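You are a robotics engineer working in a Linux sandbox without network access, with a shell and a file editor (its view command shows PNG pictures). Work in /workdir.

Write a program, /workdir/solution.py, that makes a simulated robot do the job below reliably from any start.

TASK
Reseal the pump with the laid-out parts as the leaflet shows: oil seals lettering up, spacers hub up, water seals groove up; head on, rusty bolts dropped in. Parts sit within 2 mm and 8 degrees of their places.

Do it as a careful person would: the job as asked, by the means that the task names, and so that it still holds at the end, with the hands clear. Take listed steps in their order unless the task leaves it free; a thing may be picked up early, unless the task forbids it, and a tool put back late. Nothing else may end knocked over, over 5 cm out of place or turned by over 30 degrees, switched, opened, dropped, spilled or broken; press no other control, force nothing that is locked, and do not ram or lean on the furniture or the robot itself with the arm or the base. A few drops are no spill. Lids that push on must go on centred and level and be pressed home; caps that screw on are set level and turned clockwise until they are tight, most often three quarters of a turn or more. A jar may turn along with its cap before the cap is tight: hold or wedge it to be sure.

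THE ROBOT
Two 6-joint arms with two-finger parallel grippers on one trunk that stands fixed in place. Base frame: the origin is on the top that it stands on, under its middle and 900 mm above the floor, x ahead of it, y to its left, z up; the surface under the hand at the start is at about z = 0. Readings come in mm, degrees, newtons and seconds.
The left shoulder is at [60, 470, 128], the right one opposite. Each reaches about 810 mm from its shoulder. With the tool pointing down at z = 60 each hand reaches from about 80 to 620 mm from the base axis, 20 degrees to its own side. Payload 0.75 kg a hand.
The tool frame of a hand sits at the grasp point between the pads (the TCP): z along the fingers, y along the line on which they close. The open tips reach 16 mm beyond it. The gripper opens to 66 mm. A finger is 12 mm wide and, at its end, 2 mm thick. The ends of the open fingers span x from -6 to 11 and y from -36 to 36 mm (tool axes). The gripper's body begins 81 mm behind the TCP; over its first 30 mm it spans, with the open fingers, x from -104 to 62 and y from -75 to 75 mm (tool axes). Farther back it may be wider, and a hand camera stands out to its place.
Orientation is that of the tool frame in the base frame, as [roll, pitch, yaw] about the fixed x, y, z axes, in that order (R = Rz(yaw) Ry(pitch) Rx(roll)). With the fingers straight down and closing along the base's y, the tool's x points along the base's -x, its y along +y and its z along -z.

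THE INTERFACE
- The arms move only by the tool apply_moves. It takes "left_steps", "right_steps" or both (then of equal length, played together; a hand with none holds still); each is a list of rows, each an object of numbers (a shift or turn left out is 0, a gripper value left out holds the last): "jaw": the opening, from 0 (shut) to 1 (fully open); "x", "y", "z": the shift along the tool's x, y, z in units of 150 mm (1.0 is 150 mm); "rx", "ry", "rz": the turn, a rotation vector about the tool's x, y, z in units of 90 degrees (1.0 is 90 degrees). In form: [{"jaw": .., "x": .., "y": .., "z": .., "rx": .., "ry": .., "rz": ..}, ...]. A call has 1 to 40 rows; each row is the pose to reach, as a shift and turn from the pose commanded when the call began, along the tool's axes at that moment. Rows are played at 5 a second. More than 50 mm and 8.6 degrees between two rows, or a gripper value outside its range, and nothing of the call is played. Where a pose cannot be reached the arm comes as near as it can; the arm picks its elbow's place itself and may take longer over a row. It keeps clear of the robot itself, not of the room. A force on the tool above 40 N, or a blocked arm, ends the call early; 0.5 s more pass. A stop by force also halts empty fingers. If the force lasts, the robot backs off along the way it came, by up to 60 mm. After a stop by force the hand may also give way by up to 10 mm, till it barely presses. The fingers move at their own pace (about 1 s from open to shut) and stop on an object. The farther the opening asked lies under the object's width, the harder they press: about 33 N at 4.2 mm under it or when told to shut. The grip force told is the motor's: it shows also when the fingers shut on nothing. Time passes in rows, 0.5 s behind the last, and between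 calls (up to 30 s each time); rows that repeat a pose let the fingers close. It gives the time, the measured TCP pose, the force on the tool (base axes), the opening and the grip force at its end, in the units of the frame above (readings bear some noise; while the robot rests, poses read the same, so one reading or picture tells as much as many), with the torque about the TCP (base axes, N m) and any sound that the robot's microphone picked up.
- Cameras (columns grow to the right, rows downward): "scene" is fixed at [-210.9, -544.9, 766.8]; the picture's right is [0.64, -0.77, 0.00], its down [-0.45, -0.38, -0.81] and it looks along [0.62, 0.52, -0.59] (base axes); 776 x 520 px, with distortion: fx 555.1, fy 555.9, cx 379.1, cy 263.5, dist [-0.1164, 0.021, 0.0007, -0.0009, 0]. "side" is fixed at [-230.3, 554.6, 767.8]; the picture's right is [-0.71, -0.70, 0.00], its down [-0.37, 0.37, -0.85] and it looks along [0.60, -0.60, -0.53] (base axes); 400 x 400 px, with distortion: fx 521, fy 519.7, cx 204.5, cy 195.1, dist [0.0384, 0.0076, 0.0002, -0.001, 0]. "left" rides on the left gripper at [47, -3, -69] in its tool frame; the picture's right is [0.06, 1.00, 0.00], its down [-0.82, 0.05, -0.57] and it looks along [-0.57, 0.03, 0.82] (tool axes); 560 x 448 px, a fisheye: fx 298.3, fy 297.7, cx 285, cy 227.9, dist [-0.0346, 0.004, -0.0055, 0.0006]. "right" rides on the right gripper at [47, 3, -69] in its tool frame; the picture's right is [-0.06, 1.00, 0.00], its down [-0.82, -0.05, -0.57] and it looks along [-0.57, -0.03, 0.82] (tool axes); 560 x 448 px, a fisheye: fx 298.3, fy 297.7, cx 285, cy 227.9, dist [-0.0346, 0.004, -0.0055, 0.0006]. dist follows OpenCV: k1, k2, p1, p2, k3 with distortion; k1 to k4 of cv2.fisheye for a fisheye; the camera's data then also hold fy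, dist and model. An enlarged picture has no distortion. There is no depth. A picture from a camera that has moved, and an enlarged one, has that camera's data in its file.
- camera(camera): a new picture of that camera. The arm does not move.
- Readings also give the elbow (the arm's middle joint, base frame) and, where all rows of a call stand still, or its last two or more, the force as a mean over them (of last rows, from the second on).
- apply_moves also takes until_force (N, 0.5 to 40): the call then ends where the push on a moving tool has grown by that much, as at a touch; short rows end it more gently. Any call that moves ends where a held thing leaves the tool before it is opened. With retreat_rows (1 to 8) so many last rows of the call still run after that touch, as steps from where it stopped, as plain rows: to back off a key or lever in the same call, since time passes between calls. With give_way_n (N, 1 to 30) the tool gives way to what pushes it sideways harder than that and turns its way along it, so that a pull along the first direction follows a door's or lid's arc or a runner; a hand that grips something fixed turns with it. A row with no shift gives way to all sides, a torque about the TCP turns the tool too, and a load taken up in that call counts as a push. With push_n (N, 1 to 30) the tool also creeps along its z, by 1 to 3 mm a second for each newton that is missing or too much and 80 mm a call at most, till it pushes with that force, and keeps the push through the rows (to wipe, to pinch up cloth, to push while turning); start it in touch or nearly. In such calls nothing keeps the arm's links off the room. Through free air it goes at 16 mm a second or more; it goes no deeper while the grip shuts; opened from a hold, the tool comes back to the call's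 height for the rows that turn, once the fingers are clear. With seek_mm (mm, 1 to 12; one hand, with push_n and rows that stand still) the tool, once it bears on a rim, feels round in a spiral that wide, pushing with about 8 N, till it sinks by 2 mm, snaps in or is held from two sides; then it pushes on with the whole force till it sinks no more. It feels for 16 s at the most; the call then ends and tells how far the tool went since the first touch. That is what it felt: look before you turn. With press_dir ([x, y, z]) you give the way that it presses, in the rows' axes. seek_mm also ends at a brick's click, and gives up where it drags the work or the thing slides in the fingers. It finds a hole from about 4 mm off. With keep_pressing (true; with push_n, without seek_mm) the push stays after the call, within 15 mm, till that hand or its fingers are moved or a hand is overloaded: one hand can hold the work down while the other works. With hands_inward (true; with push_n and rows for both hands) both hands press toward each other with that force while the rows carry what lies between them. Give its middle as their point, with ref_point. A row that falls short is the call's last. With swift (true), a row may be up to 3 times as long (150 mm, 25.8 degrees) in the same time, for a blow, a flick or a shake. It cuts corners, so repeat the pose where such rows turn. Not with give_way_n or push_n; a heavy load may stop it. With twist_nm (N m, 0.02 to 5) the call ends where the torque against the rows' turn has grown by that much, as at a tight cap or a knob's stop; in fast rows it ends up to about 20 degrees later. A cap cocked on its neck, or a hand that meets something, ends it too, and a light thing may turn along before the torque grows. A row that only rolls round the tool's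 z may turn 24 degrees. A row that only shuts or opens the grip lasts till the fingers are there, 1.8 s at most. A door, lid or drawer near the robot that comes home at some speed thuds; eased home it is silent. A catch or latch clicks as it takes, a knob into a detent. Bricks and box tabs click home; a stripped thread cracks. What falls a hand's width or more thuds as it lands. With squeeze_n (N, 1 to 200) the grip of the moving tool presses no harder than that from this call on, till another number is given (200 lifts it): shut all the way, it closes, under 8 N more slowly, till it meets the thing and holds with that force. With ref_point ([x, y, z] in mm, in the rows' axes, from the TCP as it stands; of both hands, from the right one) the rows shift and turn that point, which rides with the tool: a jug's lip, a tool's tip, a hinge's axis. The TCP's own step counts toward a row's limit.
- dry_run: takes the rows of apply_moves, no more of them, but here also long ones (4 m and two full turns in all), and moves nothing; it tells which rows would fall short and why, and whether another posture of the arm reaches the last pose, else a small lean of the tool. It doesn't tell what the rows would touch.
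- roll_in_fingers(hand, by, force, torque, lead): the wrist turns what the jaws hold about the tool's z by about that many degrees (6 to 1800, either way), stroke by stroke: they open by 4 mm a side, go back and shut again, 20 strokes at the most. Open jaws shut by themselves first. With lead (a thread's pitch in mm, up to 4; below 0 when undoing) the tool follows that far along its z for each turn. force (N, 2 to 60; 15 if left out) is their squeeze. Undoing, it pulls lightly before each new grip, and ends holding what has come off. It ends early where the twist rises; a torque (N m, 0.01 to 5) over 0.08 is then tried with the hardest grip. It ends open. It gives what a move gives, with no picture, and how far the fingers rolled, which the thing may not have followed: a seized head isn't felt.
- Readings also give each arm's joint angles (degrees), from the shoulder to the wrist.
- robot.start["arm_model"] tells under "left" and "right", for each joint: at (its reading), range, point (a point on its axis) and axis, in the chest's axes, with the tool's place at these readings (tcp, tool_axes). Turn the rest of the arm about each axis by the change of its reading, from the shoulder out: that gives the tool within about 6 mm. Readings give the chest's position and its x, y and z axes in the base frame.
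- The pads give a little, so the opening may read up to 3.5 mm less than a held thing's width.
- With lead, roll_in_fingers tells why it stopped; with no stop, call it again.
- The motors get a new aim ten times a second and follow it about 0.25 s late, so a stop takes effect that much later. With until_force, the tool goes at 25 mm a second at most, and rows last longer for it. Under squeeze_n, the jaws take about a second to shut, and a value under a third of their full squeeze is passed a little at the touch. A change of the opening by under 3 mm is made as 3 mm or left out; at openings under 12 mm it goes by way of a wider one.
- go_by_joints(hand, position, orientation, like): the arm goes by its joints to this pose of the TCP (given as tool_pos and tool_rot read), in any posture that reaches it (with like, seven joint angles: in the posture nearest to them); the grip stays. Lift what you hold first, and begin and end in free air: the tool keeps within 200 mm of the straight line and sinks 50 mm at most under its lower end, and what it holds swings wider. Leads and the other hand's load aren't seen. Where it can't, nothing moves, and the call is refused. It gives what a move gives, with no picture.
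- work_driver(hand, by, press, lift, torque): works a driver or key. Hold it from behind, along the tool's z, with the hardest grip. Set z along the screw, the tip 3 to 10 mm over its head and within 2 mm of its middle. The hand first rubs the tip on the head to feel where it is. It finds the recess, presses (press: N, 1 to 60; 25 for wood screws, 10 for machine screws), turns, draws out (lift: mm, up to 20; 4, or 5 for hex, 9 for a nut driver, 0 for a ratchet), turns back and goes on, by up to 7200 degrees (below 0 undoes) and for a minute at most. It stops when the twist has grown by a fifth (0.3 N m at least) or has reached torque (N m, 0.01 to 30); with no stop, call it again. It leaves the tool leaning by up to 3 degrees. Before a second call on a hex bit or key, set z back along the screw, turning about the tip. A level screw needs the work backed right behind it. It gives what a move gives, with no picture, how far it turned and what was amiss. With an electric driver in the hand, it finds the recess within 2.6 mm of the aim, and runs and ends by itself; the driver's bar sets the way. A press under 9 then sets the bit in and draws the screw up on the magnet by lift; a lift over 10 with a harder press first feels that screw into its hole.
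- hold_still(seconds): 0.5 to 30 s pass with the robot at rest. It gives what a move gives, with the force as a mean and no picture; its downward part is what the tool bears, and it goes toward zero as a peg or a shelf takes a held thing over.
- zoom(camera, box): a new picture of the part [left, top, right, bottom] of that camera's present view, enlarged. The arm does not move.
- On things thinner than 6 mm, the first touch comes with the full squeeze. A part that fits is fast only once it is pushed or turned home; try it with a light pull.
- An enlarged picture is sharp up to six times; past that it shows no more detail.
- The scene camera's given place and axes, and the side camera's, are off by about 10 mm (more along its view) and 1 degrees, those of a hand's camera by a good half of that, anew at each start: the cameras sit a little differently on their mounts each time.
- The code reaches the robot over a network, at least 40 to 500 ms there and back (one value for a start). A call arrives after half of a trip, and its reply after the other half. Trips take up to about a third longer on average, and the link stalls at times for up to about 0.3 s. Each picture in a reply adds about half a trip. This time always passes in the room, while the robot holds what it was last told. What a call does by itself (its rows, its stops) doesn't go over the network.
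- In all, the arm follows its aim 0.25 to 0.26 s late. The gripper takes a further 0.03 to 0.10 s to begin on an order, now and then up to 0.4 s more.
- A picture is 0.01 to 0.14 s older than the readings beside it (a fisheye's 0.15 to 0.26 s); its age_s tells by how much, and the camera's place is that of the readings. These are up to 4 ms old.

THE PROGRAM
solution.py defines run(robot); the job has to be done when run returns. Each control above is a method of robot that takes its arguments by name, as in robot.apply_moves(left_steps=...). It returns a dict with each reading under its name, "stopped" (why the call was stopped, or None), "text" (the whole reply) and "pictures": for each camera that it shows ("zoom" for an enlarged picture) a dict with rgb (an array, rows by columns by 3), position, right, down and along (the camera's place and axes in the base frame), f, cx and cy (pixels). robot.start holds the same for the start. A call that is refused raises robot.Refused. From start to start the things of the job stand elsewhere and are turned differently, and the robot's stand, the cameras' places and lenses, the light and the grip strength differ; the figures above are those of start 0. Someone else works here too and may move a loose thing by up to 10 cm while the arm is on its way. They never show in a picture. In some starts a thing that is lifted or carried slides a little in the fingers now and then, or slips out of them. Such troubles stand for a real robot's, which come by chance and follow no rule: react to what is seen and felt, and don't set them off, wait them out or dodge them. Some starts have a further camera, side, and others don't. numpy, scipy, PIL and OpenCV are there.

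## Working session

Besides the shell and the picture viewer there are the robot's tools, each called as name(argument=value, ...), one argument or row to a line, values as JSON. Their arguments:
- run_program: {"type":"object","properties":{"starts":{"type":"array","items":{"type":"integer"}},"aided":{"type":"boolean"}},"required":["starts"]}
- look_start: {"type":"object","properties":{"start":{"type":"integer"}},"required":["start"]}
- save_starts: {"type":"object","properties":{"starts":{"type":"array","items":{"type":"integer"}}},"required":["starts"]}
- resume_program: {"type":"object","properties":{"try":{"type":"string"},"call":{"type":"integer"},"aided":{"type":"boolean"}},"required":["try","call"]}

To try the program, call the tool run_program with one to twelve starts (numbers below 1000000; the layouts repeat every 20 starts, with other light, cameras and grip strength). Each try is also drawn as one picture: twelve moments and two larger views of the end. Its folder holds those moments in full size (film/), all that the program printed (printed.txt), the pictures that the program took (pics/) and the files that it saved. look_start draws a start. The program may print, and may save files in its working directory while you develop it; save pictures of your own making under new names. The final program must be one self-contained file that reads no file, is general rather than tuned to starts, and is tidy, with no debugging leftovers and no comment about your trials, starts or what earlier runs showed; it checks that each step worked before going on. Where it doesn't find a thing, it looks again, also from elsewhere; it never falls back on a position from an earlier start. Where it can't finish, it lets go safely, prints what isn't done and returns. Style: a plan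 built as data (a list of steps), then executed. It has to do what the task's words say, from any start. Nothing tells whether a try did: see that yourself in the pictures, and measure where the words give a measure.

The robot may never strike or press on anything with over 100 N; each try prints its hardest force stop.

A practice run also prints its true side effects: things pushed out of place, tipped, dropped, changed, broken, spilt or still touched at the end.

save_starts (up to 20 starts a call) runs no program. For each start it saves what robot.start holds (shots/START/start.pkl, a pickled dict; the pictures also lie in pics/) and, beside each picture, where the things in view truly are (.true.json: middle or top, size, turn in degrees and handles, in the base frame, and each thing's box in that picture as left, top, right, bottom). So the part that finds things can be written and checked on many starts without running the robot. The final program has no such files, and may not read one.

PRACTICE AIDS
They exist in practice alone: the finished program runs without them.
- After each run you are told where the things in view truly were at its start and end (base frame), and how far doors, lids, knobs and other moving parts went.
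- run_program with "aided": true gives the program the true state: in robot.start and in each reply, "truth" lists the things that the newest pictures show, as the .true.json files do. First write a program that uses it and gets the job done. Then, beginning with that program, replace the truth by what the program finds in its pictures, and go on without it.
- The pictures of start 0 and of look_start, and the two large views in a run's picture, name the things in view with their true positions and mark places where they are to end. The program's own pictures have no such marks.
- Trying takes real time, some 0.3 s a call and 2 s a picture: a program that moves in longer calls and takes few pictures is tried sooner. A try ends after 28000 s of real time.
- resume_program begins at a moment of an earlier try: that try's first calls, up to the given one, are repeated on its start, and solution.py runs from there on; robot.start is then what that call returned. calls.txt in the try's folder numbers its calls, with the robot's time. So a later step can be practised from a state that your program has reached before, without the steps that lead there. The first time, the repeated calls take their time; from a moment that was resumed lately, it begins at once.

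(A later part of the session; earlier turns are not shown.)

```bash
cd /workdir && cat dev/src/b_edges.py dev/src/c_parts.py
```

```text
# ---------------------------------------------------------------- fitting outlines to pictures

class Outline:
    """Points of a thing's edges, with tangents, outward directions and expected contrast.

    contrast is 1 where the inside is darker, -1 where it is lighter, 0 where either may be.
    """

    def __init__(self, points, tangents, outward, visible=True, contrast=0, group=0):
        count = len(points)
        self.points = np.asarray(points, float)
        self.tangents = np.broadcast_to(tangents, (count, 3))
        self.outward = np.broadcast_to(outward, (count, 3))
        self.visible = np.broadcast_to(visible, count)
        self.contrast = np.broadcast_to(contrast, count)
        self.group = np.broadcast_to(group, count)

    @staticmethod
    def join(parts, pose=None):
        whole = Outline(*(np.concatenate([getattr(p, name) for p in parts]) for name in (
            "points", "tangents", "outward", "visible", "contrast", "group")))
        if pose is not None:
            whole.points = pose(whole.points)
            whole.tangents, whole.outward = whole.tangents @ pose.rot.T, whole.outward @ pose.rot.T
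        return whole

    def in_picture(self, picture):
        """Pixels of the points and the outward normals there."""
        uv = picture.project(self.points)
        along = unit(picture.project(self.points + 0.1 * self.tangents) - uv)
        normal = along[:, ::-1] * [1, -1]
        out = picture.project(self.points + 0.1 * self.outward) - uv
        return uv, normal * np.where(np.sum(normal * out, 1) < 0, -1, 1)[:, None]


def spokes(count):
    angle = np.arange(count) * 2 * math.pi / count
    return np.c_[np.cos(angle), np.sin(angle), np.zeros(count)]


def circle(centre, radius, count, hole=False, **options):
    """A level circle; for a hole, its outside is toward the centre."""
    out = spokes(count)
    return Outline(centre + radius * out, out[:, [1, 0, 2]] * [-1, 1, 0], -out if hole else out, **options)


def segment(a, b, outward, count, **options):
    a, b = np.asarray(a, float), np.asarray(b, float)
    return Outline(a + ((np.arange(count) + 0.5) / count)[:, None] * (b - a), unit(b - a), outward, **options)


def at_level(points, eye, z):
    """Where the lines of sight to these points cross a level."""
    return eye + (points - eye) * ((z - eye[2]) / (points[..., 2] - eye[2]))[..., None]


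def edge_channels(picture):
    """Brightness on a scale that evens out shade, and yellowness."""
    if not hasattr(picture, "channels"):
        rgb = cv2.GaussianBlur(picture.rgb.astype(np.float32), (0, 0), 0.8)
        green, blue = rgb[..., 1], rgb[..., 2]
        picture.channels = np.dstack([rgb.mean(2), (green - blue) / (green + blue + 25)])
    return picture.channels


def edge_profiles(picture, outline, reach, yellow):
    """How well an edge fits at each whole offset along each point's normal."""
    uv, normal = outline.in_picture(picture)
    offsets = np.arange(-reach - 3, reach + 4)
    tangent = normal[:, ::-1] * [1, -1]
    grid = uv[:, None] + offsets[:, None] * normal[:, None]
    values = np.mean([picture.sample(edge_channels(picture), grid + k * tangent[:, None])
                      for k in (-3, -1.5, 0, 1.5, 3)], 0)
    slope = values[:, 3:-1] - values[:, 1:-3] + 0.5 * (values[:, 4:] - values[:, :-4])
    level = ndimage.maximum_filter1d(values[..., 0], 15, axis=1)[:, 2:-2] + 12
    light = slope[..., 0] / level
    contrast = outline.contrast[:, None]
    strength = np.where(contrast == 0, np.abs(light), light * contrast)
    if yellow:
        strength = np.hypot(np.maximum(strength, 0), yellow * slope[..., 1])
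    return uv, normal, strength, outline.visible & picture.shows(uv, 5)


def edge_points(picture, outline, reach, yellow, least):
    """The picture's edges nearest to an outline: pixels, normals and weights."""
    uv, normal, strength, usable = edge_profiles(picture, outline, reach, yellow)
    inner = strength[:, 1:-1]
    peak = (inner >= strength[:, :-2]) & (inner > strength[:, 2:]) & (inner > least)
    offsets = np.arange(-reach, reach + 1)
    merit = peak * np.sqrt(np.abs(inner)) * np.exp(-0.5 * (offsets / (0.7 * reach)) ** 2)
    rows, best = np.arange(len(uv)), merit.argmax(1)
    a, b, c = (strength[rows, best + k] for k in range(3))
    offset = offsets[best] + np.clip(0.5 * (a - c) / np.minimum(a - 2 * b + c, -1e-9), -0.5, 0.5)
    weight = usable * peak[rows, best] * np.minimum(1, np.abs(b) / (3 * least))
    return uv + offset[:, None] * normal, normal, weight, usable


class Fit:
    """The pose near a rough one that lays an outline on the pictures' edges, and the share found there.

    spread tells how far three shifts and three turns, along the given axes, may be off.
    """

    def __init__(self, pictures, outline, rough, spread, axes=np.eye(3), reaches=(14, 8, 5, 3), yellow=0.0,
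                 least=0.05):
        def placed(values):
            return Pose(rough.p + axes @ values[:3], turn(axes @ values[3:]) @ rough.rot)

        def misses(values):
            move = placed(values) @ placed(origin).inv()
            uv = np.concatenate([p.project(move(o.points)) for p, o in zip(pictures, outlines)])
            return np.sum((uv - target) * normal, 1)

        x, spread = np.zeros(6), np.array(spread, float)
        for reach in reaches:
            origin = x
            outlines = [outline(placed(x), p) for p in pictures]
            found = [edge_points(p, o, reach, yellow, least) for p, o in zip(pictures, outlines)]
            target, normal, weight, usable = (np.concatenate(v) for v in zip(*found))
            base = misses(x)
            slopes = np.array([(misses(x + 0.01 * d) - base) * 100 for d in np.eye(6)]).T
            for scale in np.geomspace(reach / 2, max(0.6, reach / 6), 6):
                miss = base + slopes @ (x - origin)
                w = weight / (1 + (miss / scale) ** 2) ** 2 / 4
                information = slopes.T @ (w[:, None] * slopes) + np.diag(spread ** -2)
                x = x - np.linalg.solve(information, slopes.T @ (w * miss) + x / spread ** 2)
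        self.pose = placed(x)
        self.hit, self.usable = weight * (np.abs(base + slopes @ (x - origin)) < 2), usable
        self.group = np.concatenate([o.group for o in outlines])
        self.deviation = np.sqrt(np.diag(np.linalg.inv(information)))
        self.share = self.hit.sum() / max(usable.sum(), 10)

    def share_of(self, group):
        mine = self.group == group
        return self.hit[mine].sum() / max(self.usable[mine].sum(), 3)

    def evidence(self, group):
        """Points of a group that were found, less those that should show and don't."""
        mine = self.group == group
        return 2 * self.hit[mine].sum() - self.usable[mine].sum()


def gradients(picture, step):
    """Shade-free brightness and yellowness gradients of the picture shrunk by a whole factor."""
    cache = picture.__dict__.setdefault("gradients", {})
    if step not in cache:
        small = cv2.GaussianBlur(edge_channels(picture), (0, 0), 0.6 * step)[::step, ::step].copy()
        small[..., 0] = np.log(small[..., 0] + 12)
        cache[step] = [cv2.Sobel(small, cv2.CV_32F, 1 - k, k) / 4 for k in (0, 1)]
    return cache[step]


def shift_scores(picture, outline, reach, step, yellow=0.0, cap=0.15):
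    """How well an outline fits when shifted over a square of pixels; also the shifts."""
    uv, normal = outline.in_picture(picture)
    count = math.ceil(reach / step)
    border = 2 * count + 1
    gx, gy = (np.pad(g, ((border, border), (border, border), (0, 0))) for g in gradients(picture, step))
    total = np.zeros((2 * count + 1, 2 * count + 1), np.float32)
    used = np.flatnonzero(outline.visible & picture.shows(uv, -reach))
    for k in used:
        u, v = np.round(uv[k] / step).astype(int) + border
        window = np.s_[v - count:v + count + 1, u - count:u + count + 1]
        (nx, ny), contrast = normal[k], outline.contrast[k]
        across = nx * gx[window] + ny * gy[window]
        along = np.abs(nx * gy[window] - ny * gx[window])
        value = (across[..., 0] * contrast if contrast else np.abs(across[..., 0])) - along[..., 0]
        if yellow:
            value = value + yellow * (np.abs(across[..., 1]) - along[..., 1])
        total += np.clip(value / cap, -0.5, 1)
    return total / max(len(used), 10), np.arange(-count, count + 1) * step


def best_match(picture, outline, roughs, reach, step, **options):
    """Of some rough poses, each shifted level by up to reach mm, the one that suits best; also its score."""
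    matches = []
    for rough in roughs:
        scale = picture.focal[0] / norm(rough.p - picture.camera.p)
        scores, shifts = shift_scores(picture, outline(rough, picture), reach * scale, step, **options)
        row, column = np.unravel_index(scores.argmax(), scores.shape)
        moved = picture.on_level(picture.project(rough.p) + [shifts[column], shifts[row]], rough.p[2])
        matches.append((Pose(moved, rough.rot), float(scores.max())))
    return max(matches, key=lambda match: match[1])
# ---------------------------------------------------------------- the parts' shapes

PLUNGER_RADIUS = 6.0
PLUNGERS = vec((0, -30, 14.5), (0, 0, 21.5), (0, 30, 18))
HOLES = vec((22, -54, 0), (22, 54, 0), (-22, -54, 0), (-22, 54, 0), (-22, 0, 0))
HOLE_RADIUS = 3.0
BOSS_HEIGHT = 24.0
PLATE_HEIGHT = 5.0
BOLT_LENGTH = 37.0  # from the middle of its head

# Rings as stacked tubes: the outer wall and the bore, each from (radius, z) up to (radius, z).
TUBES = {
    "oil seal": vec([[(10.0, 0.1), (10.0, 4.55)], [(6.0, 0.0), (5.92, 4.35)]]),
    "water seal": vec([[(9.8, 0.0), (10.5, 5.3)], [(6.3, 0.0), (5.96, 4.8)]]),
    "spacer": vec([[(12.9, 0.1), (12.95, 2.9)], [(6.5, 0.0), (6.65, 2.7)]],
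                  [[(9.25, 2.95), (9.2, 8.1)], [(7.85, 2.95), (7.92, 8.1)]]),
}
GROOVE = vec((9.58, 5.3), (7.42, 5.2))


def radial(points):
    return np.hypot(points[..., 0], points[..., 1])


def hidden_by(tubes, points, eye):
    """Which points are hidden from an eye above by upright tubes round the origin."""
    hidden = np.zeros(len(points), bool)
    for foot, top in tubes.transpose(0, 2, 1, 3):
        for (outer, z), (inner, _) in np.linspace(foot, top, 9):
            r = radial(at_level(points, eye, z))
            hidden |= (z > points[:, 2] + 0.6) & (r < outer - 0.05) & (r > inner + 0.05)
    return hidden


def ring_outline(shape, pose, picture, feet=True, plunger=None, count=48):
    """A ring's rims; group 0 is its contour, 1 its bore's contour, 2 the creases, 3 the groove.

    A dark ring's foot is lost in its own shadow where it lies on something. A plunger, given by its
    top, hides what lies behind it.
    """
    eye, tubes = pose.inv()(picture.camera.p), TUBES[shape]
    dark = 0 if shape == "spacer" else 1
    facing = spokes(count) @ eye
    parts = []
    for level, tube in enumerate(tubes):
        for hole, wall in enumerate(tube):
            flare = (wall[1, 0] - wall[0, 0]) / (wall[1, 1] - wall[0, 1])
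            wall_seen = (facing > wall[0, 0] + flare * eye[2]) != hole
            for top, (radius, z) in enumerate(wall):
                rim = circle(z * UP, radius, count, hole)
                contour = (wall_seen != top) & (level == 0)
                rim.visible = (wall_seen | (top == 1)) & ~hidden_by(tubes, rim.points, eye)
                if dark:
                    rim.visible &= contour & (feet or top == 1)
                rim.contrast, rim.group = contour * dark, np.where(contour, hole, 2)
                parts.append(rim)
    if shape == "water seal":
        parts += [circle(z * UP, radius, count, hole, contrast=1, group=3) for hole, (radius, z) in enumerate(GROOVE)]
    whole = Outline.join(parts, pose)
    if plunger is not None:
        for z in plunger[2] - np.arange(0, 22, 1.5):
            behind = radial(at_level(whole.points, picture.camera.p, z) - plunger) < PLUNGER_RADIUS + 0.7
            whole.visible = whole.visible & ~(behind & (z > whole.points[:, 2] - 1.5))
    return whole


def tube_flanks(radius, foot, top, eye, count, **options):
    """The two straight sides of an upright cylinder round the origin."""
    toward = unit(eye * [1, 1, 0])
    near = min(radius / max(radial(eye), 1e-6), 1.0)
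    sides = [near * toward + k * math.sqrt(1 - near ** 2) * np.cross(UP, toward) for k in (1, -1)]
    return [segment(radius * s + foot * UP, radius * s + top * UP, s, count, visible=near < 0.8, **options)
            for s in sides]


def tube_end(radius, z, way, eye, count, **options):
    """The part of a cylinder's end, facing up (way 1) or down, that lies on its contour."""
    rim = circle(z * UP, radius, count, **options)
    rim.visible = (spokes(count) @ eye > radius) != (way * (eye[2] - z) > 0)
    return rim


def bolt_outline(pose, picture):
    """A bolt's contour; group 0 is its shank, 1 its head, 2 its tip."""
    eye = pose.inv()(picture.camera.p)
    shank = (tube_flanks(3.0, -14, -4, eye, 8, contrast=1) + tube_flanks(2.8, 1 - BOLT_LENGTH, -14, eye, 16, contrast=1)
             + [tube_end(2.55, 0.2 - BOLT_LENGTH, -1, eye, 24, contrast=1, group=2)])
    head = tube_flanks(5.0, -2.8, 2.5, eye, 6, contrast=1, group=1)
    ends = [tube_end(4.7, 2.95, 1, eye, 32, contrast=1, group=1), tube_end(4.95, -3, -1, eye, 32, contrast=1, group=1)]
    for part in shank:
        part.visible = part.visible & (radial(at_level(part.points, eye, -3)) > (5.5 if eye[2] > -3 else 0))
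    ends[1].visible &= np.abs(ends[1].points @ np.cross(UP, unit(eye * [1, 1, 0]))) > 3.4
    return Outline.join(shank + head + ends, pose)


def plunger_outline(pose, picture, length=10.0):
    """The face, the chamfer's foot and the flanks of a plunger."""
    eye = pose.inv()(picture.camera.p)
    parts = [circle(0 * UP, 5.2, 36), circle(-0.8 * UP, PLUNGER_RADIUS, 36, group=1)]
    if length > 2:
        parts += tube_flanks(PLUNGER_RADIUS, -length, -1, eye, 10, group=2)
    return Outline.join(parts, pose)


def pump_outline(pose, picture):
    """The pump's bolt holes (groups 0 to 4) and the faces of its plungers."""
    return Outline.join([circle(hole, HOLE_RADIUS, 24, contrast=1, group=k) for k, hole in enumerate(HOLES)]
                        + [circle(top, 5.2, 24, group=5) for top in PLUNGERS], pose)


def behind_head(points, eye):
    """Which points of the head its towers and its pipe hide from an eye above."""
    hidden = np.zeros(len(points), bool)
    for z, radius in zip(range(6, 60, 3), [16] * 5 + [13] * 9 + [11] * 4):
        crossed = at_level(points, eye, z)
        solid = np.min([radial(crossed - (0, y, 0)) for y in (-30, 0, 30)], 0) < radius
        solid |= (np.abs(crossed[:, 1]) < 67) & (np.hypot(crossed[:, 0], z - 38) < 11)
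        if z <= BOSS_HEIGHT:
            solid |= np.min([radial(crossed - hole) for hole in HOLES], 0) < 6.3
        hidden |= solid & (z > points[:, 2] + 0.5)
    return hidden


def head_outline(pose, picture):
    """The holes of the head's bosses (groups 0 to 4), the bosses' rims (5) and its plate's contour (6)."""
    eye = pose.inv()(picture.camera.p)
    parts = [circle(hole + BOSS_HEIGHT * UP, 3.3, 24, contrast=1, group=k) for k, hole in enumerate(HOLES)]
    parts += [circle(hole + BOSS_HEIGHT * UP, 5.8, 24, group=5) for hole in HOLES]
    for out, reach, half in ((EX, 29, 60), (-EX, 29, 60), (EY, 66, 23), (-EY, 66, 23)):
        middle = reach * out + (0 if eye @ out > reach else PLATE_HEIGHT) * UP
        along = half * np.cross(UP, out)
        parts.append(segment(middle - along, middle + along, out, int(half / 1.5), group=6))
    whole = Outline.join(parts)
    whole.visible = ~behind_head(whole.points, eye)
    return Outline.join([whole], pose)
```

```bash
cd /workdir && cat dev/src/d_map.py dev/src/e_see.py
```

```text
# ---------------------------------------------------------------- the map of the bench

def peaks(score, least, apart):
    """Indices of the local maxima of a score, the best first."""
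    tops = np.argwhere((score == ndimage.maximum_filter(score, 5)) & (score > least))
    kept = []
    for top in tops[np.argsort(-score[tuple(tops.T)])][:400]:
        if all(norm(top - other) > apart for other in kept):
            kept.append(top)
    return kept


def shifted_image(image, offset):
    """The image's values at each pixel plus an offset (row, column)."""
    move = np.float32([[1, 0, -offset[1]], [0, 1, -offset[0]]])
    return cv2.warpAffine(image, move, image.shape[::-1], borderMode=cv2.BORDER_REPLICATE)


def round_about(image, radius, rank):
    """Of 16 values on a circle round each pixel, the one of this rank."""
    values = np.array([shifted_image(image, radius * spoke) for spoke in spokes(16)])
    return np.partition(values, rank, axis=0)[rank]


def box_kernel(half_length, half_width, yaw, reach):
    x, y = np.mgrid[-reach:reach + 1, -reach:reach + 1]
    along, across = (np.dstack([x, y]) @ rot_z(yaw)[:2, :2]).transpose(2, 0, 1)
    return np.float32(np.clip(half_length + 0.5 - np.abs(along), 0, 1) * np.clip(half_width + 0.5 - np.abs(across), 0, 1))


class Map:
    """The bench top from above, a pixel a millimetre, as the median of hand-camera pictures."""

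    LOW, HIGH = vec(90, -400), vec(680, 480)

    def __init__(self, pictures, z=3.0, low=LOW, high=HIGH):
        self.low = np.floor(low)
        x, y = np.mgrid[self.low[0]:high[0], self.low[1]:high[1]]
        grid = np.dstack([x, y, np.full_like(x, z)])
        layers = np.full((len(pictures),) + x.shape + (3,), np.inf, np.float16)
        self.views = np.zeros(x.shape, int)
        for layer, picture in zip(layers, pictures):
            uv, sight = picture.project(grid), grid - picture.camera.p
            seen = (picture.shows(uv) & (unit(sight)[..., 2] < -0.6)
                    & (picture.sample(picture.arm.open_view, uv) > 0))
            if seen.sum() > 500:
                values = np.log(picture.sample(picture.rgb, uv)[seen] + 8.0)
                layer[seen] = values - np.median(values, 0)
                self.views += seen
        layers.sort(0)
        middle = [np.take_along_axis(layers, k[None, ..., None], 0)[0].astype(np.float32)
                  for k in (np.maximum(self.views - 1, 0) // 2, self.views // 2)]
        self.colour = np.nan_to_num(np.mean(middle, 0), posinf=0)
        self.dark = -self.colour.mean(2)
        self.yellow = cv2.GaussianBlur(self.colour[..., 1] - self.colour[..., 2], (0, 0), 1)

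    def place(self, index):
        return np.r_[self.low + index, 0]

    def rings(self, image, wall, outside, least):
        score = round_about(image, wall, 3) - round_about(image, outside, 9)
        return [(self.place(i), score[tuple(i)]) for i in peaks(score, least, 14)]

    def seals(self):
        """Places and scores of what may be seals, the likeliest first."""
        return self.rings(cv2.GaussianBlur(self.dark, (0, 0), 0.8), 8.2, 13.5, 0.3)

    def spacers(self):
        return self.rings(self.yellow, 10.0, 17.0, 0.08)

    def bolts(self):
        """Middles, scores and headings (either way) of short, dark, rusty bars."""
        dark = cv2.GaussianBlur(self.dark, (0, 0), 1.0)
        rust = cv2.GaussianBlur(self.colour[..., 0] - self.colour[..., 2], (0, 0), 1.0)
        best, way = np.zeros_like(dark), np.zeros_like(dark)
        for yaw in range(0, 180, 6):
            along, across = rot_z(yaw).T[:2]
            ridge = dark - np.maximum(shifted_image(dark, 8 * across), shifted_image(dark, -8 * across))
            line = np.sort([shifted_image(ridge, s * along) for s in np.linspace(-16, 16, 9)], 0)[:6].mean(0)
            beyond = np.maximum(*(np.minimum(shifted_image(ridge, 25 * s), shifted_image(ridge, 31 * s))
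                                  for s in (along, -along)))
            red = np.mean([shifted_image(rust, s * along) for s in np.linspace(-16, 16, 9)], 0)
            score = (line - 0.7 * np.maximum(beyond, 0)) * np.clip(red / 0.12, 0, 1)
            way[score > best] = yaw
            best = np.maximum(best, score)
        return [(self.place(i), best[tuple(i)], way[tuple(i)]) for i in peaks(best, 0.25, 18)]

    def rectangle(self, image, length, width, yaws):
        """Middle, heading and score of the rectangle that stands out most from what is round it."""
        small, best = cv2.resize(image, None, fx=0.5, fy=0.5, interpolation=cv2.INTER_AREA), (None, 0, 0)
        reach = int(math.hypot(length, width) / 4) + 8
        for yaw in yaws:
            inner, outer = (box_kernel(length / 4 + k, width / 4 + k, yaw, reach) for k in (0, 5))
            score = cv2.filter2D(small, -1, inner / inner.sum() - (outer - inner) / (outer - inner).sum())
            top = np.unravel_index(score.argmax(), score.shape)
            if score[top] > best[2]:
                best = (self.place(2 * np.array(top) + 0.5), yaw, float(score[top]))
        return best

    def head(self):
        return self.rectangle(np.clip(self.yellow, 0, 0.3) / 0.3, 58, 132, range(-90, 90, 3))

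    def pump(self):
        return self.rectangle(np.clip(self.dark - 0.25, 0, 0.4) / 0.4, 130, 190, range(-30, 31, 3))

    def taken(self):
        """Where something other than the bare top shows; stains have no sharp edges."""
        smooth, window = cv2.GaussianBlur(self.colour, (0, 0), 1.0), np.ones((5, 5))
        edges = (cv2.dilate(smooth, window) - cv2.erode(smooth, window)).max(2) > 0.3
        odd = (np.ptp(smooth, axis=2) > 0.25) | (self.dark > 0.8) | (self.dark < -0.38) | (self.views == 0)
        solid = ndimage.binary_propagation(edges, mask=edges | odd)
        solid = ndimage.binary_fill_holes(ndimage.binary_closing(solid, iterations=2, border_value=1))
        return ndimage.binary_opening(ndimage.binary_erosion(solid, border_value=1), border_value=1)
# ---------------------------------------------------------------- seeing the parts from close by

LEVEL = np.eye(3)
FIXED = 0.01


def shape_of(kind):
    return "spacer" if kind.endswith("spacer") else kind


def lying_bolt(middle, way):
    """The pose of a bolt on the bench whose head lies toward a heading from its middle."""
    rot = rot_z(way) @ rot_y(87)
    return Pose(middle * [1, 1, 0] + 4.1 * UP + 17 * rot[:, 2], rot)


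def middle_of(kind, pose):
    return pose({"bolt": -17, "head": 24}.get(kind, 3) * UP)


def see_ring(picture, shape, rough, reach):
    """A ring that lies on the bench."""
    yellow = float(shape == "spacer")
    start, _ = best_match(picture, partial(ring_outline, shape), [rough], reach, 3, yellow=yellow)
    fits = [Fit([picture], partial(ring_outline, shape, feet=False), start, (2, 2, 2, tilt, tilt, FIXED),
                reaches=reaches, yellow=yellow) for tilt, reaches in ((1, (14, 8, 5, 3)), (8, (18, 14, 10, 8, 5, 3)))]
    return fits[int(fits[1].share > fits[0].share + 0.06)]


def face_colours(picture, pose, radii, z):
    """Logarithms of the colours on circles round a ring's axis: radius by angle by colour."""
    points = pose(np.multiply.outer(radii, spokes(96)) + z * UP)
    smooth = cv2.GaussianBlur(picture.rgb.astype(np.float32), (0, 0), 1.2)
    return np.log(picture.sample(smooth, picture.project(points)) + 4)


def groove_depth(picture, pose):
    """How much darker the middle of a seal's face is than its inner lip."""
    lip, middle = (face_colours(picture, pose, radii, 4.9).mean((0, 2)) for radii in ((6.6, 6.9), (8.2, 8.5, 8.8)))
    return float(np.median(lip - middle))


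def see_seal(picture, rough, reach):
    """The fit and the kind of a seal on the bench."""
    fits = {kind: see_ring(picture, kind, rough, reach) for kind in ("oil seal", "water seal")}
    water = fits["water seal"]
    kind = "water seal" if water.share_of(3) > 0.4 and groove_depth(picture, water.pose) > 0.15 else "oil seal"
    return fits[kind], kind


def see_bolt(picture, rough, reach, either_way=False):
    way, middle = heading(rough.rot[:, 2]), middle_of("bolt", rough)
    roughs = [lying_bolt(middle, way + back + d) for back in (0, 180)[:1 + either_way] for d in range(-9, 10, 3)]
    start, _ = best_match(picture, bolt_outline, roughs, reach, 4)
    return Fit([picture], bolt_outline, start, (2, 2, 1.2, 1.5, 1.5, 5))


def see_head(picture, rough, reach, turns=range(-6, 7, 2)):
    """The head on the bench; its fifth boss tells which way round it lies."""
    start, _ = best_match(picture, head_outline, [Pose(rough.p, rot_z(d) @ rough.rot) for d in turns], reach, 2, yellow=1)
    fits = [Fit([picture], head_outline, Pose(start.p, rot_z(back) @ start.rot), (3, 3, 2, 0.3, 0.3, 3),
                reaches=(8, 6, 4, 3), yellow=1, least=0.04) for back in (0, 180)]
    return max(fits, key=lambda fit: fit.evidence(4))


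def see_pump(pictures, rough):
    roughs = [Pose(rough.p, rot_z(d) @ rough.rot) for d in range(-4, 5, 2)]
    start, _ = best_match(pictures[0], pump_outline, roughs, 12, 2)
    return Fit(pictures, pump_outline, start, (3, 3, 3, 0.2, 0.2, 2), reaches=(10, 8, 6, 4, 3), least=0.03)
```

```bash
cd /workdir && cat dev/src/f_bench.py dev/src/g_stock.py dev/exp6.py dev/devlib.py
```

```text
# ---------------------------------------------------------------- what stands on the bench

PUMP_HEIGHT = 81.0
PUMP_BOXES = [(-66, 66, -97, 97, 14), (-45, 45, -68, 68, 82), (-8, 8, -38, 38, 103), (-50, 50, 68, 135, 100)]
HEAD_BOXES = [(-30, 30, -67, 67, 25), (-14, 14, -67, 67, 58)]


class Part:
    """A loose part: where it lies, or how a hand holds it."""

    def __init__(self, kind, pose):
        self.kind, self.pose, self.hold, self.fitted = kind, pose, None, False

    @property
    def middle(self):
        return middle_of(self.kind, self.pose)


def disc(radius):
    return cv2.getStructuringElement(cv2.MORPH_ELLIPSE, (2 * radius + 1, 2 * radius + 1))


def finger_points(jaw):
    """Points on the fingers, in the tool's frame."""
    return np.array([TIP + (x * (6 + 0.15 * back), side * (jaw / 2 + out * min(2 + 0.5 * back, 38)), -back)
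                     for back in (0, 4, 9, 16, 25, 36, 50, 65, 80) for x in (-1, -0.5, 0, 0.5, 1)
                     for side in (-1, 1) for out in (0, 1)])


BODY = np.array([(x, y, z) for x in np.linspace(-62, 62, 7) for y in np.linspace(-75, 75, 8) for z in (-81, -125)]
                + [(x, y, z) for x in (-104, -83) for y in (-30, -10, 10, 30) for z in (-81, -125)]
                + [(x, y, z) for x in (30, 50, 70) for y in (-22, 0, 22) for z in (-64, -90)]
                + [(45 * x, 45 * y, z) for x, y, _ in spokes(8) for z in (-160, -200)], float)


class Bench:
    """A map of heights: the pump, the parts and all else that the survey showed."""

    def __init__(self, chart, pump, parts):
        self.low, self.pump, self.parts = chart.low, pump, parts
        self.clutter = np.zeros(chart.dark.shape, np.float32)
        known = cv2.dilate(np.uint8(self.heights() > 0), disc(3))
        brass = cv2.dilate(known, disc(25)) & cv2.dilate(np.uint8(chart.yellow > 0.08), disc(3))
        taken = cv2.morphologyEx(np.uint8(chart.taken()) & ~(known | brass), cv2.MORPH_OPEN, disc(1))
        broad = taken & cv2.dilate(cv2.morphologyEx(taken, cv2.MORPH_OPEN, disc(16)), disc(8))
        rim = np.ones_like(taken)
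        rim[1:-35, 1:-1] = chart.views[1:-35, 1:-1] == 0
        self.clutter += np.maximum(7 * taken, 32 * broad)
        self.clutter[(rim & taken) > 0] = 100

    def draw_boxes(self, heights, pose, boxes, foot):
        for x0, x1, y0, y1, top in sorted(boxes, key=lambda box: box[4]):
            corners = pose([(x0, y0, 0), (x1, y0, 0), (x1, y1, 0), (x0, y1, 0)])[:, :2] - self.low
            cv2.fillConvexPoly(heights, np.int32(np.round(corners[:, ::-1])), float(foot + top))

    def heights(self, but=None):
        heights = self.clutter.copy()
        self.draw_boxes(heights, self.pump, PUMP_BOXES, 0)
        for part in self.parts:
            if part is but or part.hold is not None:
                continue
            if part.kind == "head":
                self.draw_boxes(heights, part.pose, HEAD_BOXES, part.pose.p[2])
                continue
            ends = part.pose(np.outer((0, -34) if part.kind == "bolt" else (0, 0), UP))
            width, top = {"bolt": (9, 5), "spacer": (26, 8)}.get(shape_of(part.kind), (21, 5))
            layer = np.zeros_like(heights)
            cv2.line(layer, *np.int32(np.round(ends[:, 1::-1] - self.low[::-1])).tolist(), float(ends[0, 2] + top), width)
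            heights = np.maximum(heights, layer)
        return heights

    def under(self, image, points):
        """A map's values under these points."""
        index = np.clip(np.round(points[..., :2] - self.low).astype(int), 0, np.array(image.shape) - 1)
        return image[index[..., 0], index[..., 1]]

    def room(self, but=None):
        """How far each spot lies from the nearest thing."""
        return ndimage.distance_transform_edt(self.heights(but) == 0)


class Clearance:
    """Judges poses of a hand against the heights on the bench."""

    def __init__(self, bench, jaw, but=None):
        self.under, self.heights = bench.under, bench.heights(but)
        self.near = cv2.dilate(self.heights, disc(3))
        self.wide = cv2.dilate(self.heights, disc(10))
        self.fingers = finger_points(jaw)

    def cost(self, pose):
        """Grows as the fingers come near small things; infinite if the hand would strike something."""
        fingers, body = pose(self.fingers), pose(BODY)
        near = self.under(self.near, fingers)
        if (self.under(self.wide, body) > body[:, 2] - 5).any() or ((near > 12) & (near > fingers[:, 2])).any():
            return math.inf
        height = np.maximum(fingers[:, 2], 0.1)
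        return 3.0 * (self.under(self.heights, fingers) > height).sum() + 0.7 * (near > height).sum()

    def passes(self, poses, load):
        """Whether the hand, and these points of its load, can swing through these poses."""
        points = np.concatenate([pose(np.r_[self.fingers, BODY, load]) for pose in poses])
        return bool((points[:, 2] > self.under(self.wide, points) + 12).all())

    def shows(self, camera, point):
        """Whether nothing stands between a camera and the neighbourhood of a point."""
        sight = point + np.linspace(0.1, 0.9, 25)[:, None] * (camera - point)
        return bool((self.under(self.wide, sight) < np.maximum(sight[:, 2], 15)).all())
# ---------------------------------------------------------------- taking stock

class Lost(Failed):
    """A part is not where it was thought to be."""


def cheapest(options):
    """Of tuples that begin with a cost, the one with the least finite cost, or None."""
    best = min(options, key=lambda option: option[0], default=(math.inf,))
    return best if best[0] < math.inf else None


class Workcell:
    """The two arms and what they know of the bench."""

    def __init__(self, robot):
        self.left, self.right = self.arms = [Arm(robot, hand) for hand in HANDS]
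        self.parts, self.bench, self.active = [], None, None

    # -- moving about

    def use(self, arm):
        """Get the other arm out of the way."""
        if self.active not in (None, arm):
            park(self.active)
        self.active = arm

    def go(self, arm, goal, jaw=None, load=np.zeros((0, 3)), pace=35.0):
        """Travel to a true pose, as low as the things on the way allow."""
        self.use(arm)
        clearance = Clearance(self.bench, max(arm.jaw, jaw or 0))
        for _ in range(3):
            for height in range(30, 250, 20):
                legs = arm.route(goal, height, pace)
                swing_over = arm.steps(legs[0][0], legs[1][0], 12, False)
                if clearance.passes([arm.true_pose(q) for q in swing_over], load):
                    break
            stopped = arm.follow(legs, jaw)
            if not stopped:
                return
            if "left the tool" in stopped:
                raise Lost("it slipped out of the fingers")
        raise Failed("the %s arm was stopped on its way" % arm.hand)

    def view(self, point, distance, arms=None, yaws=range(-180, 180, 15), slant=15.0):
        """Bring a hand camera to look at a point from about this slant; gives the arm."""
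        clearance, options = Clearance(self.bench, OPEN), []
        for arm in arms or self.arms:
            for yaw in yaws:
                for lean in range(-40, 21, 10):
                    for aim in (TIP, TIP + 22 * EX):
                        sight = unit(aim - arm.mount.p)
                        pose = pose_at(point, arm.mount.p + distance * sight, attitude(yaw, lean))
                        cost = arm.strain(arm.joints(pose)) + 0.6 * abs(angle_between(pose.rot @ sight, -UP) - slant)
                        if (cost < math.inf and clearance.passes([pose], np.zeros((0, 3)))
                                and clearance.shows(pose(arm.mount.p), point)):
                            far = np.abs(arm.joints(pose) - arm.q).max()
                            options.append((cost + 0.03 * far + 8 * (arm is not self.active), arm, pose))
        best = cheapest(options)
        if best is None:
            if distance > 260:
                raise Failed("no hand can get a view of %s" % np.round(point))
            return self.view(point, distance + 30, arms, yaws, slant)
        self.go(best[1], best[2], OPEN)
        return best[1]

    # -- the survey

    def survey(self):
        pictures = []
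        for arm in self.arms:
            arm.take_command()
        park(self.left)
        for arm in reversed(self.arms):
            self.use(arm)
            for pose in survey_poses(arm):
                arm.travel(pose, 150)
                pictures.append(arm.look())
        calibrate(self.arms, pictures)
        return pictures

    def take_stock(self):
        """Survey the bench, then look at the pump and at each ring from close by."""
        chart = Map(self.survey())
        middle, yaw, score = chart.pump()
        if score < 0.4:
            raise Failed("the pump was not found")
        self.pump = Pose(middle + PUMP_HEIGHT * UP, rot_z(yaw))
        middle, yaw, score = chart.head()
        if score > 0.45:
            self.parts.append(Part("head", Pose(middle, rot_z(yaw))))
        for kind, found, count in (("seal", chart.seals(), 8), ("spacer", chart.spacers(), 3), ("bolt", chart.bolts(), 5)):
            found = [spot for spot in found if self.is_loose(spot[0]) and spot[1] > 0.5 * found[0][1]]
            self.parts += [Part(kind, lying_bolt(spot[0], spot[2]) if kind == "bolt" else Pose(spot[0], LEVEL))
                           for spot in found[:count]]
        self.bench = Bench(chart, self.pump, self.parts)
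        self.measure_pump()
        rings = [part for part in self.parts if part.kind in ("seal", "spacer")]
        for part in sorted(rings, key=lambda part: -part.pose.p[1]):
            self.inspect(part)

    def is_loose(self, spot):
        """Whether a spot lies clear of the pump and of the head."""
        x, y, _ = self.pump.inv()(spot)
        heads = [np.abs(part.pose.inv()(spot)) for part in self.parts if part.kind == "head"]
        return not (abs(x) < 66 and y > -97 or y > 70 or any(h[0] < 32 and h[1] < 68 for h in heads))

    def measure_pump(self):
        pictures, along = [], heading(-self.pump.rot[:, 1])
        for yaw, slant in ((along, 17), (along + 45, 27)):
            self.view(self.pump.p, 175, [self.left], [yaw], slant)
            pictures.append(self.left.zoom(self.pump(np.r_[HOLES, PLUNGERS]), 16))
        fit = see_pump(pictures, self.pump)
        note("pump", fit.pose.p, heading(fit.pose.rot[:, 0]), fit.share, [fit.share_of(k) for k in range(6)])
        if fit.share < 0.35:
            raise Failed("the pump's holes and plungers were not made out")
        self.pump = self.bench.pump = fit.pose

    def inspect(self, part):
        picture = self.view(part.middle, 125).zoom(part.middle, 22)
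        if part.kind == "seal":
            fit, part.kind = see_seal(picture, part.pose, 6)
        else:
            fit = see_ring(picture, "spacer", part.pose, 6)
        note("inspect", part.kind, part.pose.p, fit.pose.p, angle_between(fit.pose.rot[:, 2], UP), fit.share, [fit.share_of(k) for k in range(4)])
        part.pose = fit.pose
import sys; sys.path.insert(0,'/workdir/dev')
from devlib import *
S=load()
def run(robot):
    r=begin(S,robot); w=S.Workcell(r)
    try: w.take_stock()
    finally: savecal(w.arms,'cal.pkl')
    for p in w.parts:
        if p.kind=='bolt':
            pic=w.view(p.middle,125).zoom(p.middle,28); f=S.see_bolt(pic,p.pose,5,True); S.note('bolt',p.pose.p,f.pose.p,S.heading(f.pose.rot[:,2]),f.share,[f.share_of(k) for k in range(3)])
        if p.kind=='head':
            pic=w.view(p.middle,170,[w.left]).zoom(p.middle,85); f=S.see_head(pic,p.pose,8); S.note('head',p.pose.p,f.pose.p,S.heading(f.pose.rot[:,0]),f.share,[f.share_of(k) for k in range(7)],f.evidence(4))
import sys, pickle, time, os, glob, types, builtins, json
import numpy as np
np.set_printoptions(suppress=True,linewidth=200,precision=2)
def source(): return '\n\n'.join(open(f).read().rstrip()+'\n' for f in sorted(glob.glob('/workdir/dev/src/*.py')))
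def load():
    m=types.ModuleType('sol'); src=source(); fn='/tmp/sol_%d.py'%(hash(src)%10**8); open(fn,'w').write(src); exec(compile(src,fn,'exec'),m.__dict__); sys.modules['sol']=m; return m
class Proxy:
    """logs every call to log.pkl (a stream)"""
    def __init__(s,robot):
        s._r=robot; s.start=robot.start; s.Refused=robot.Refused; s._f=open('log.pkl','wb'); s.n=0; s._dump(('start',{},robot.start)); s.out=open('out.txt','w')
    def _dump(s,e):
        import cv2
        n,k,r=e; r=dict(r)
        if r.get('pictures'): r['pictures']={c:dict(p,rgb=cv2.imencode('.png',p['rgb'],[cv2.IMWRITE_PNG_COMPRESSION,1])[1]) for c,p in r['pictures'].items()}
        pickle.dump((n,k,r),s._f); s._f.flush()
    def say(s,*a): builtins.print('[%d]'%s.n,*a,file=s.out,flush=True)
    def __getattr__(s,name):
        def f(**k):
            t=time.time(); r=getattr(s._r,name)(**k); s.n+=1; s._dump((name,k,dict(r,real=time.time()-t)))
            if r.get('stopped'): s.say('STOPPED',r['stopped'])
            return r
        return f
def readlog(run):
    import cv2
    f=open(f'/workdir/runs/{run}/log.pkl','rb'); L=[]
    while True:
        try: L.append(pickle.load(f))
        except Exception: break
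    return L
def dec(r):
    import cv2
    r=dict(r)
    if r.get('pictures'): r['pictures']={c:dict(p,rgb=cv2.imdecode(p['rgb'],1)) for c,p in r['pictures'].items()}
    return r
class Fake:
    def __init__(s,L): s.start=dec(L[0][2]); s.Refused=Exception
def rebuild(S,run,upto=None):
    """arms and pictures of a logged run (pictures carry .n, the call number)"""
    L=readlog(run); rb=Fake(L); arms={h:S.Arm(rb,h) for h in S.HANDS}; P=[]
    for n,(name,k,r) in enumerate(L[:upto]):
        if n==0: continue
        if 'left_tool_pos' in r:
            for a in arms.values(): a.note(r)
        if name in('camera','zoom') and k['camera'] in arms:
            p=S.Picture(list(dec(r)['pictures'].values())[0],arms[k['camera']]); p.n=n; P.append(p)
    return L,arms,P
def truth(i):
    T={}
    for c in ['scene','left','right','side']:
        for th in json.load(open(f'/workdir/shots/{i%20}/pics/000_{c}.true.json'))['things']: T[(th['name'],tuple(th['centre']))]=th
    return list(T.values())
def calibrated(S,run,upto=None):
    """rebuild + calibration from the first 20 survey pictures, cached"""
    L,arms,P=rebuild(S,run,upto); f=f'/workdir/runs/{run}/cal.pkl'
    if not os.path.exists(f):
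        sv=[]
        for h in S.HANDS: sv+=[p for p in P if p.arm is arms[h] and p.dist is not None][:len(S.SURVEY)]
        X=S.calibrate(list(arms.values()),sv); savecal(arms.values(),f,X)
    loadcal(S,arms.values(),f)
    for p in P: p.locate()
    for a in arms.values():
        own=[p for p in P if p.arm is a and p.dist is not None][:len(S.SURVEY)]
        if len(own)==len(S.SURVEY): a.open_view=S.open_view(own)
    return L,arms,P
def savecal(arms,f,X=None):
    pickle.dump(dict({a.hand:(a.offset,a.mount.p,a.mount.rot,a.given_mount.p,a.given_mount.rot,a.given_bias) for a in arms},X=X),open(f,'wb'))
def loadcal(S,arms,f):
    C=pickle.load(open(f,'rb'))
    for a in arms:
        c=C[a.hand]; a.offset=c[0]; a.mount=S.Pose(c[1],c[2]); a.given_mount=S.Pose(c[3],c[4]); a.given_bias=c[5]
    return C.get('X')
def show(ims,out='/tmp/m.png',cols=2,scale=1.0):
    sys.path.insert(0,'/workdir'); from mont import mont
    mont([np.ascontiguousarray(np.clip(i[...,::-1] if i.ndim==3 else i,0,255).astype(np.uint8)) for i in ims],out,cols,scale)
def gam(im,g=0.55): return (255*(np.clip(im,0,255)/255.)**g).astype(np.uint8)
def draw(p,outs,g=0.55,im=None,col=(0,255,0),sc=1):
    import cv2
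    if im is None:
        im=gam(p.rgb,g).copy()
        if sc!=1: im=cv2.resize(im,None,fx=sc,fy=sc,interpolation=cv2.INTER_CUBIC)
    for o in (outs if isinstance(outs,list) else [outs]):
        for u,v in zip(p.project(o.points),o.visible):
            if v and np.abs(u).max()<3000: cv2.circle(im,tuple(np.int32(((u+0.5)*sc-0.5)*8).tolist()),8,col,-1,cv2.LINE_AA,3)
    return im
def commands(S,L,hand):
    """commanded pose after each call, None where unknown"""
    from scipy.spatial.transform import Rotation
    out=[]; c=None
    for name,k,r in L:
        if name=='go_by_joints' and k['hand']==hand: c=S.Pose(k['position'],Rotation.from_euler('xyz',k['orientation'],degrees=True).as_matrix())
        if name=='apply_moves' and hand+'_steps' in k and c is not None:
            w=k[hand+'_steps'][-1]; c=c@S.Pose(150*np.array([w[a] for a in 'xyz']),S.turn(90*np.array([w['r'+a] for a in 'xyz'])))
            if r['stopped'] or 'out of reach' in r['text']: c=None
        out.append(c)
    return out
def fmt(a):
    if isinstance(a,(float,np.floating)): return '%.2f'%a
    if isinstance(a,(list,tuple)): return '['+' '.join(map(fmt,a))+']'
    return str(a)
def begin(S,robot):
    r=Proxy(robot); S.note=lambda *a: r.say(*map(fmt,a)); return r
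```

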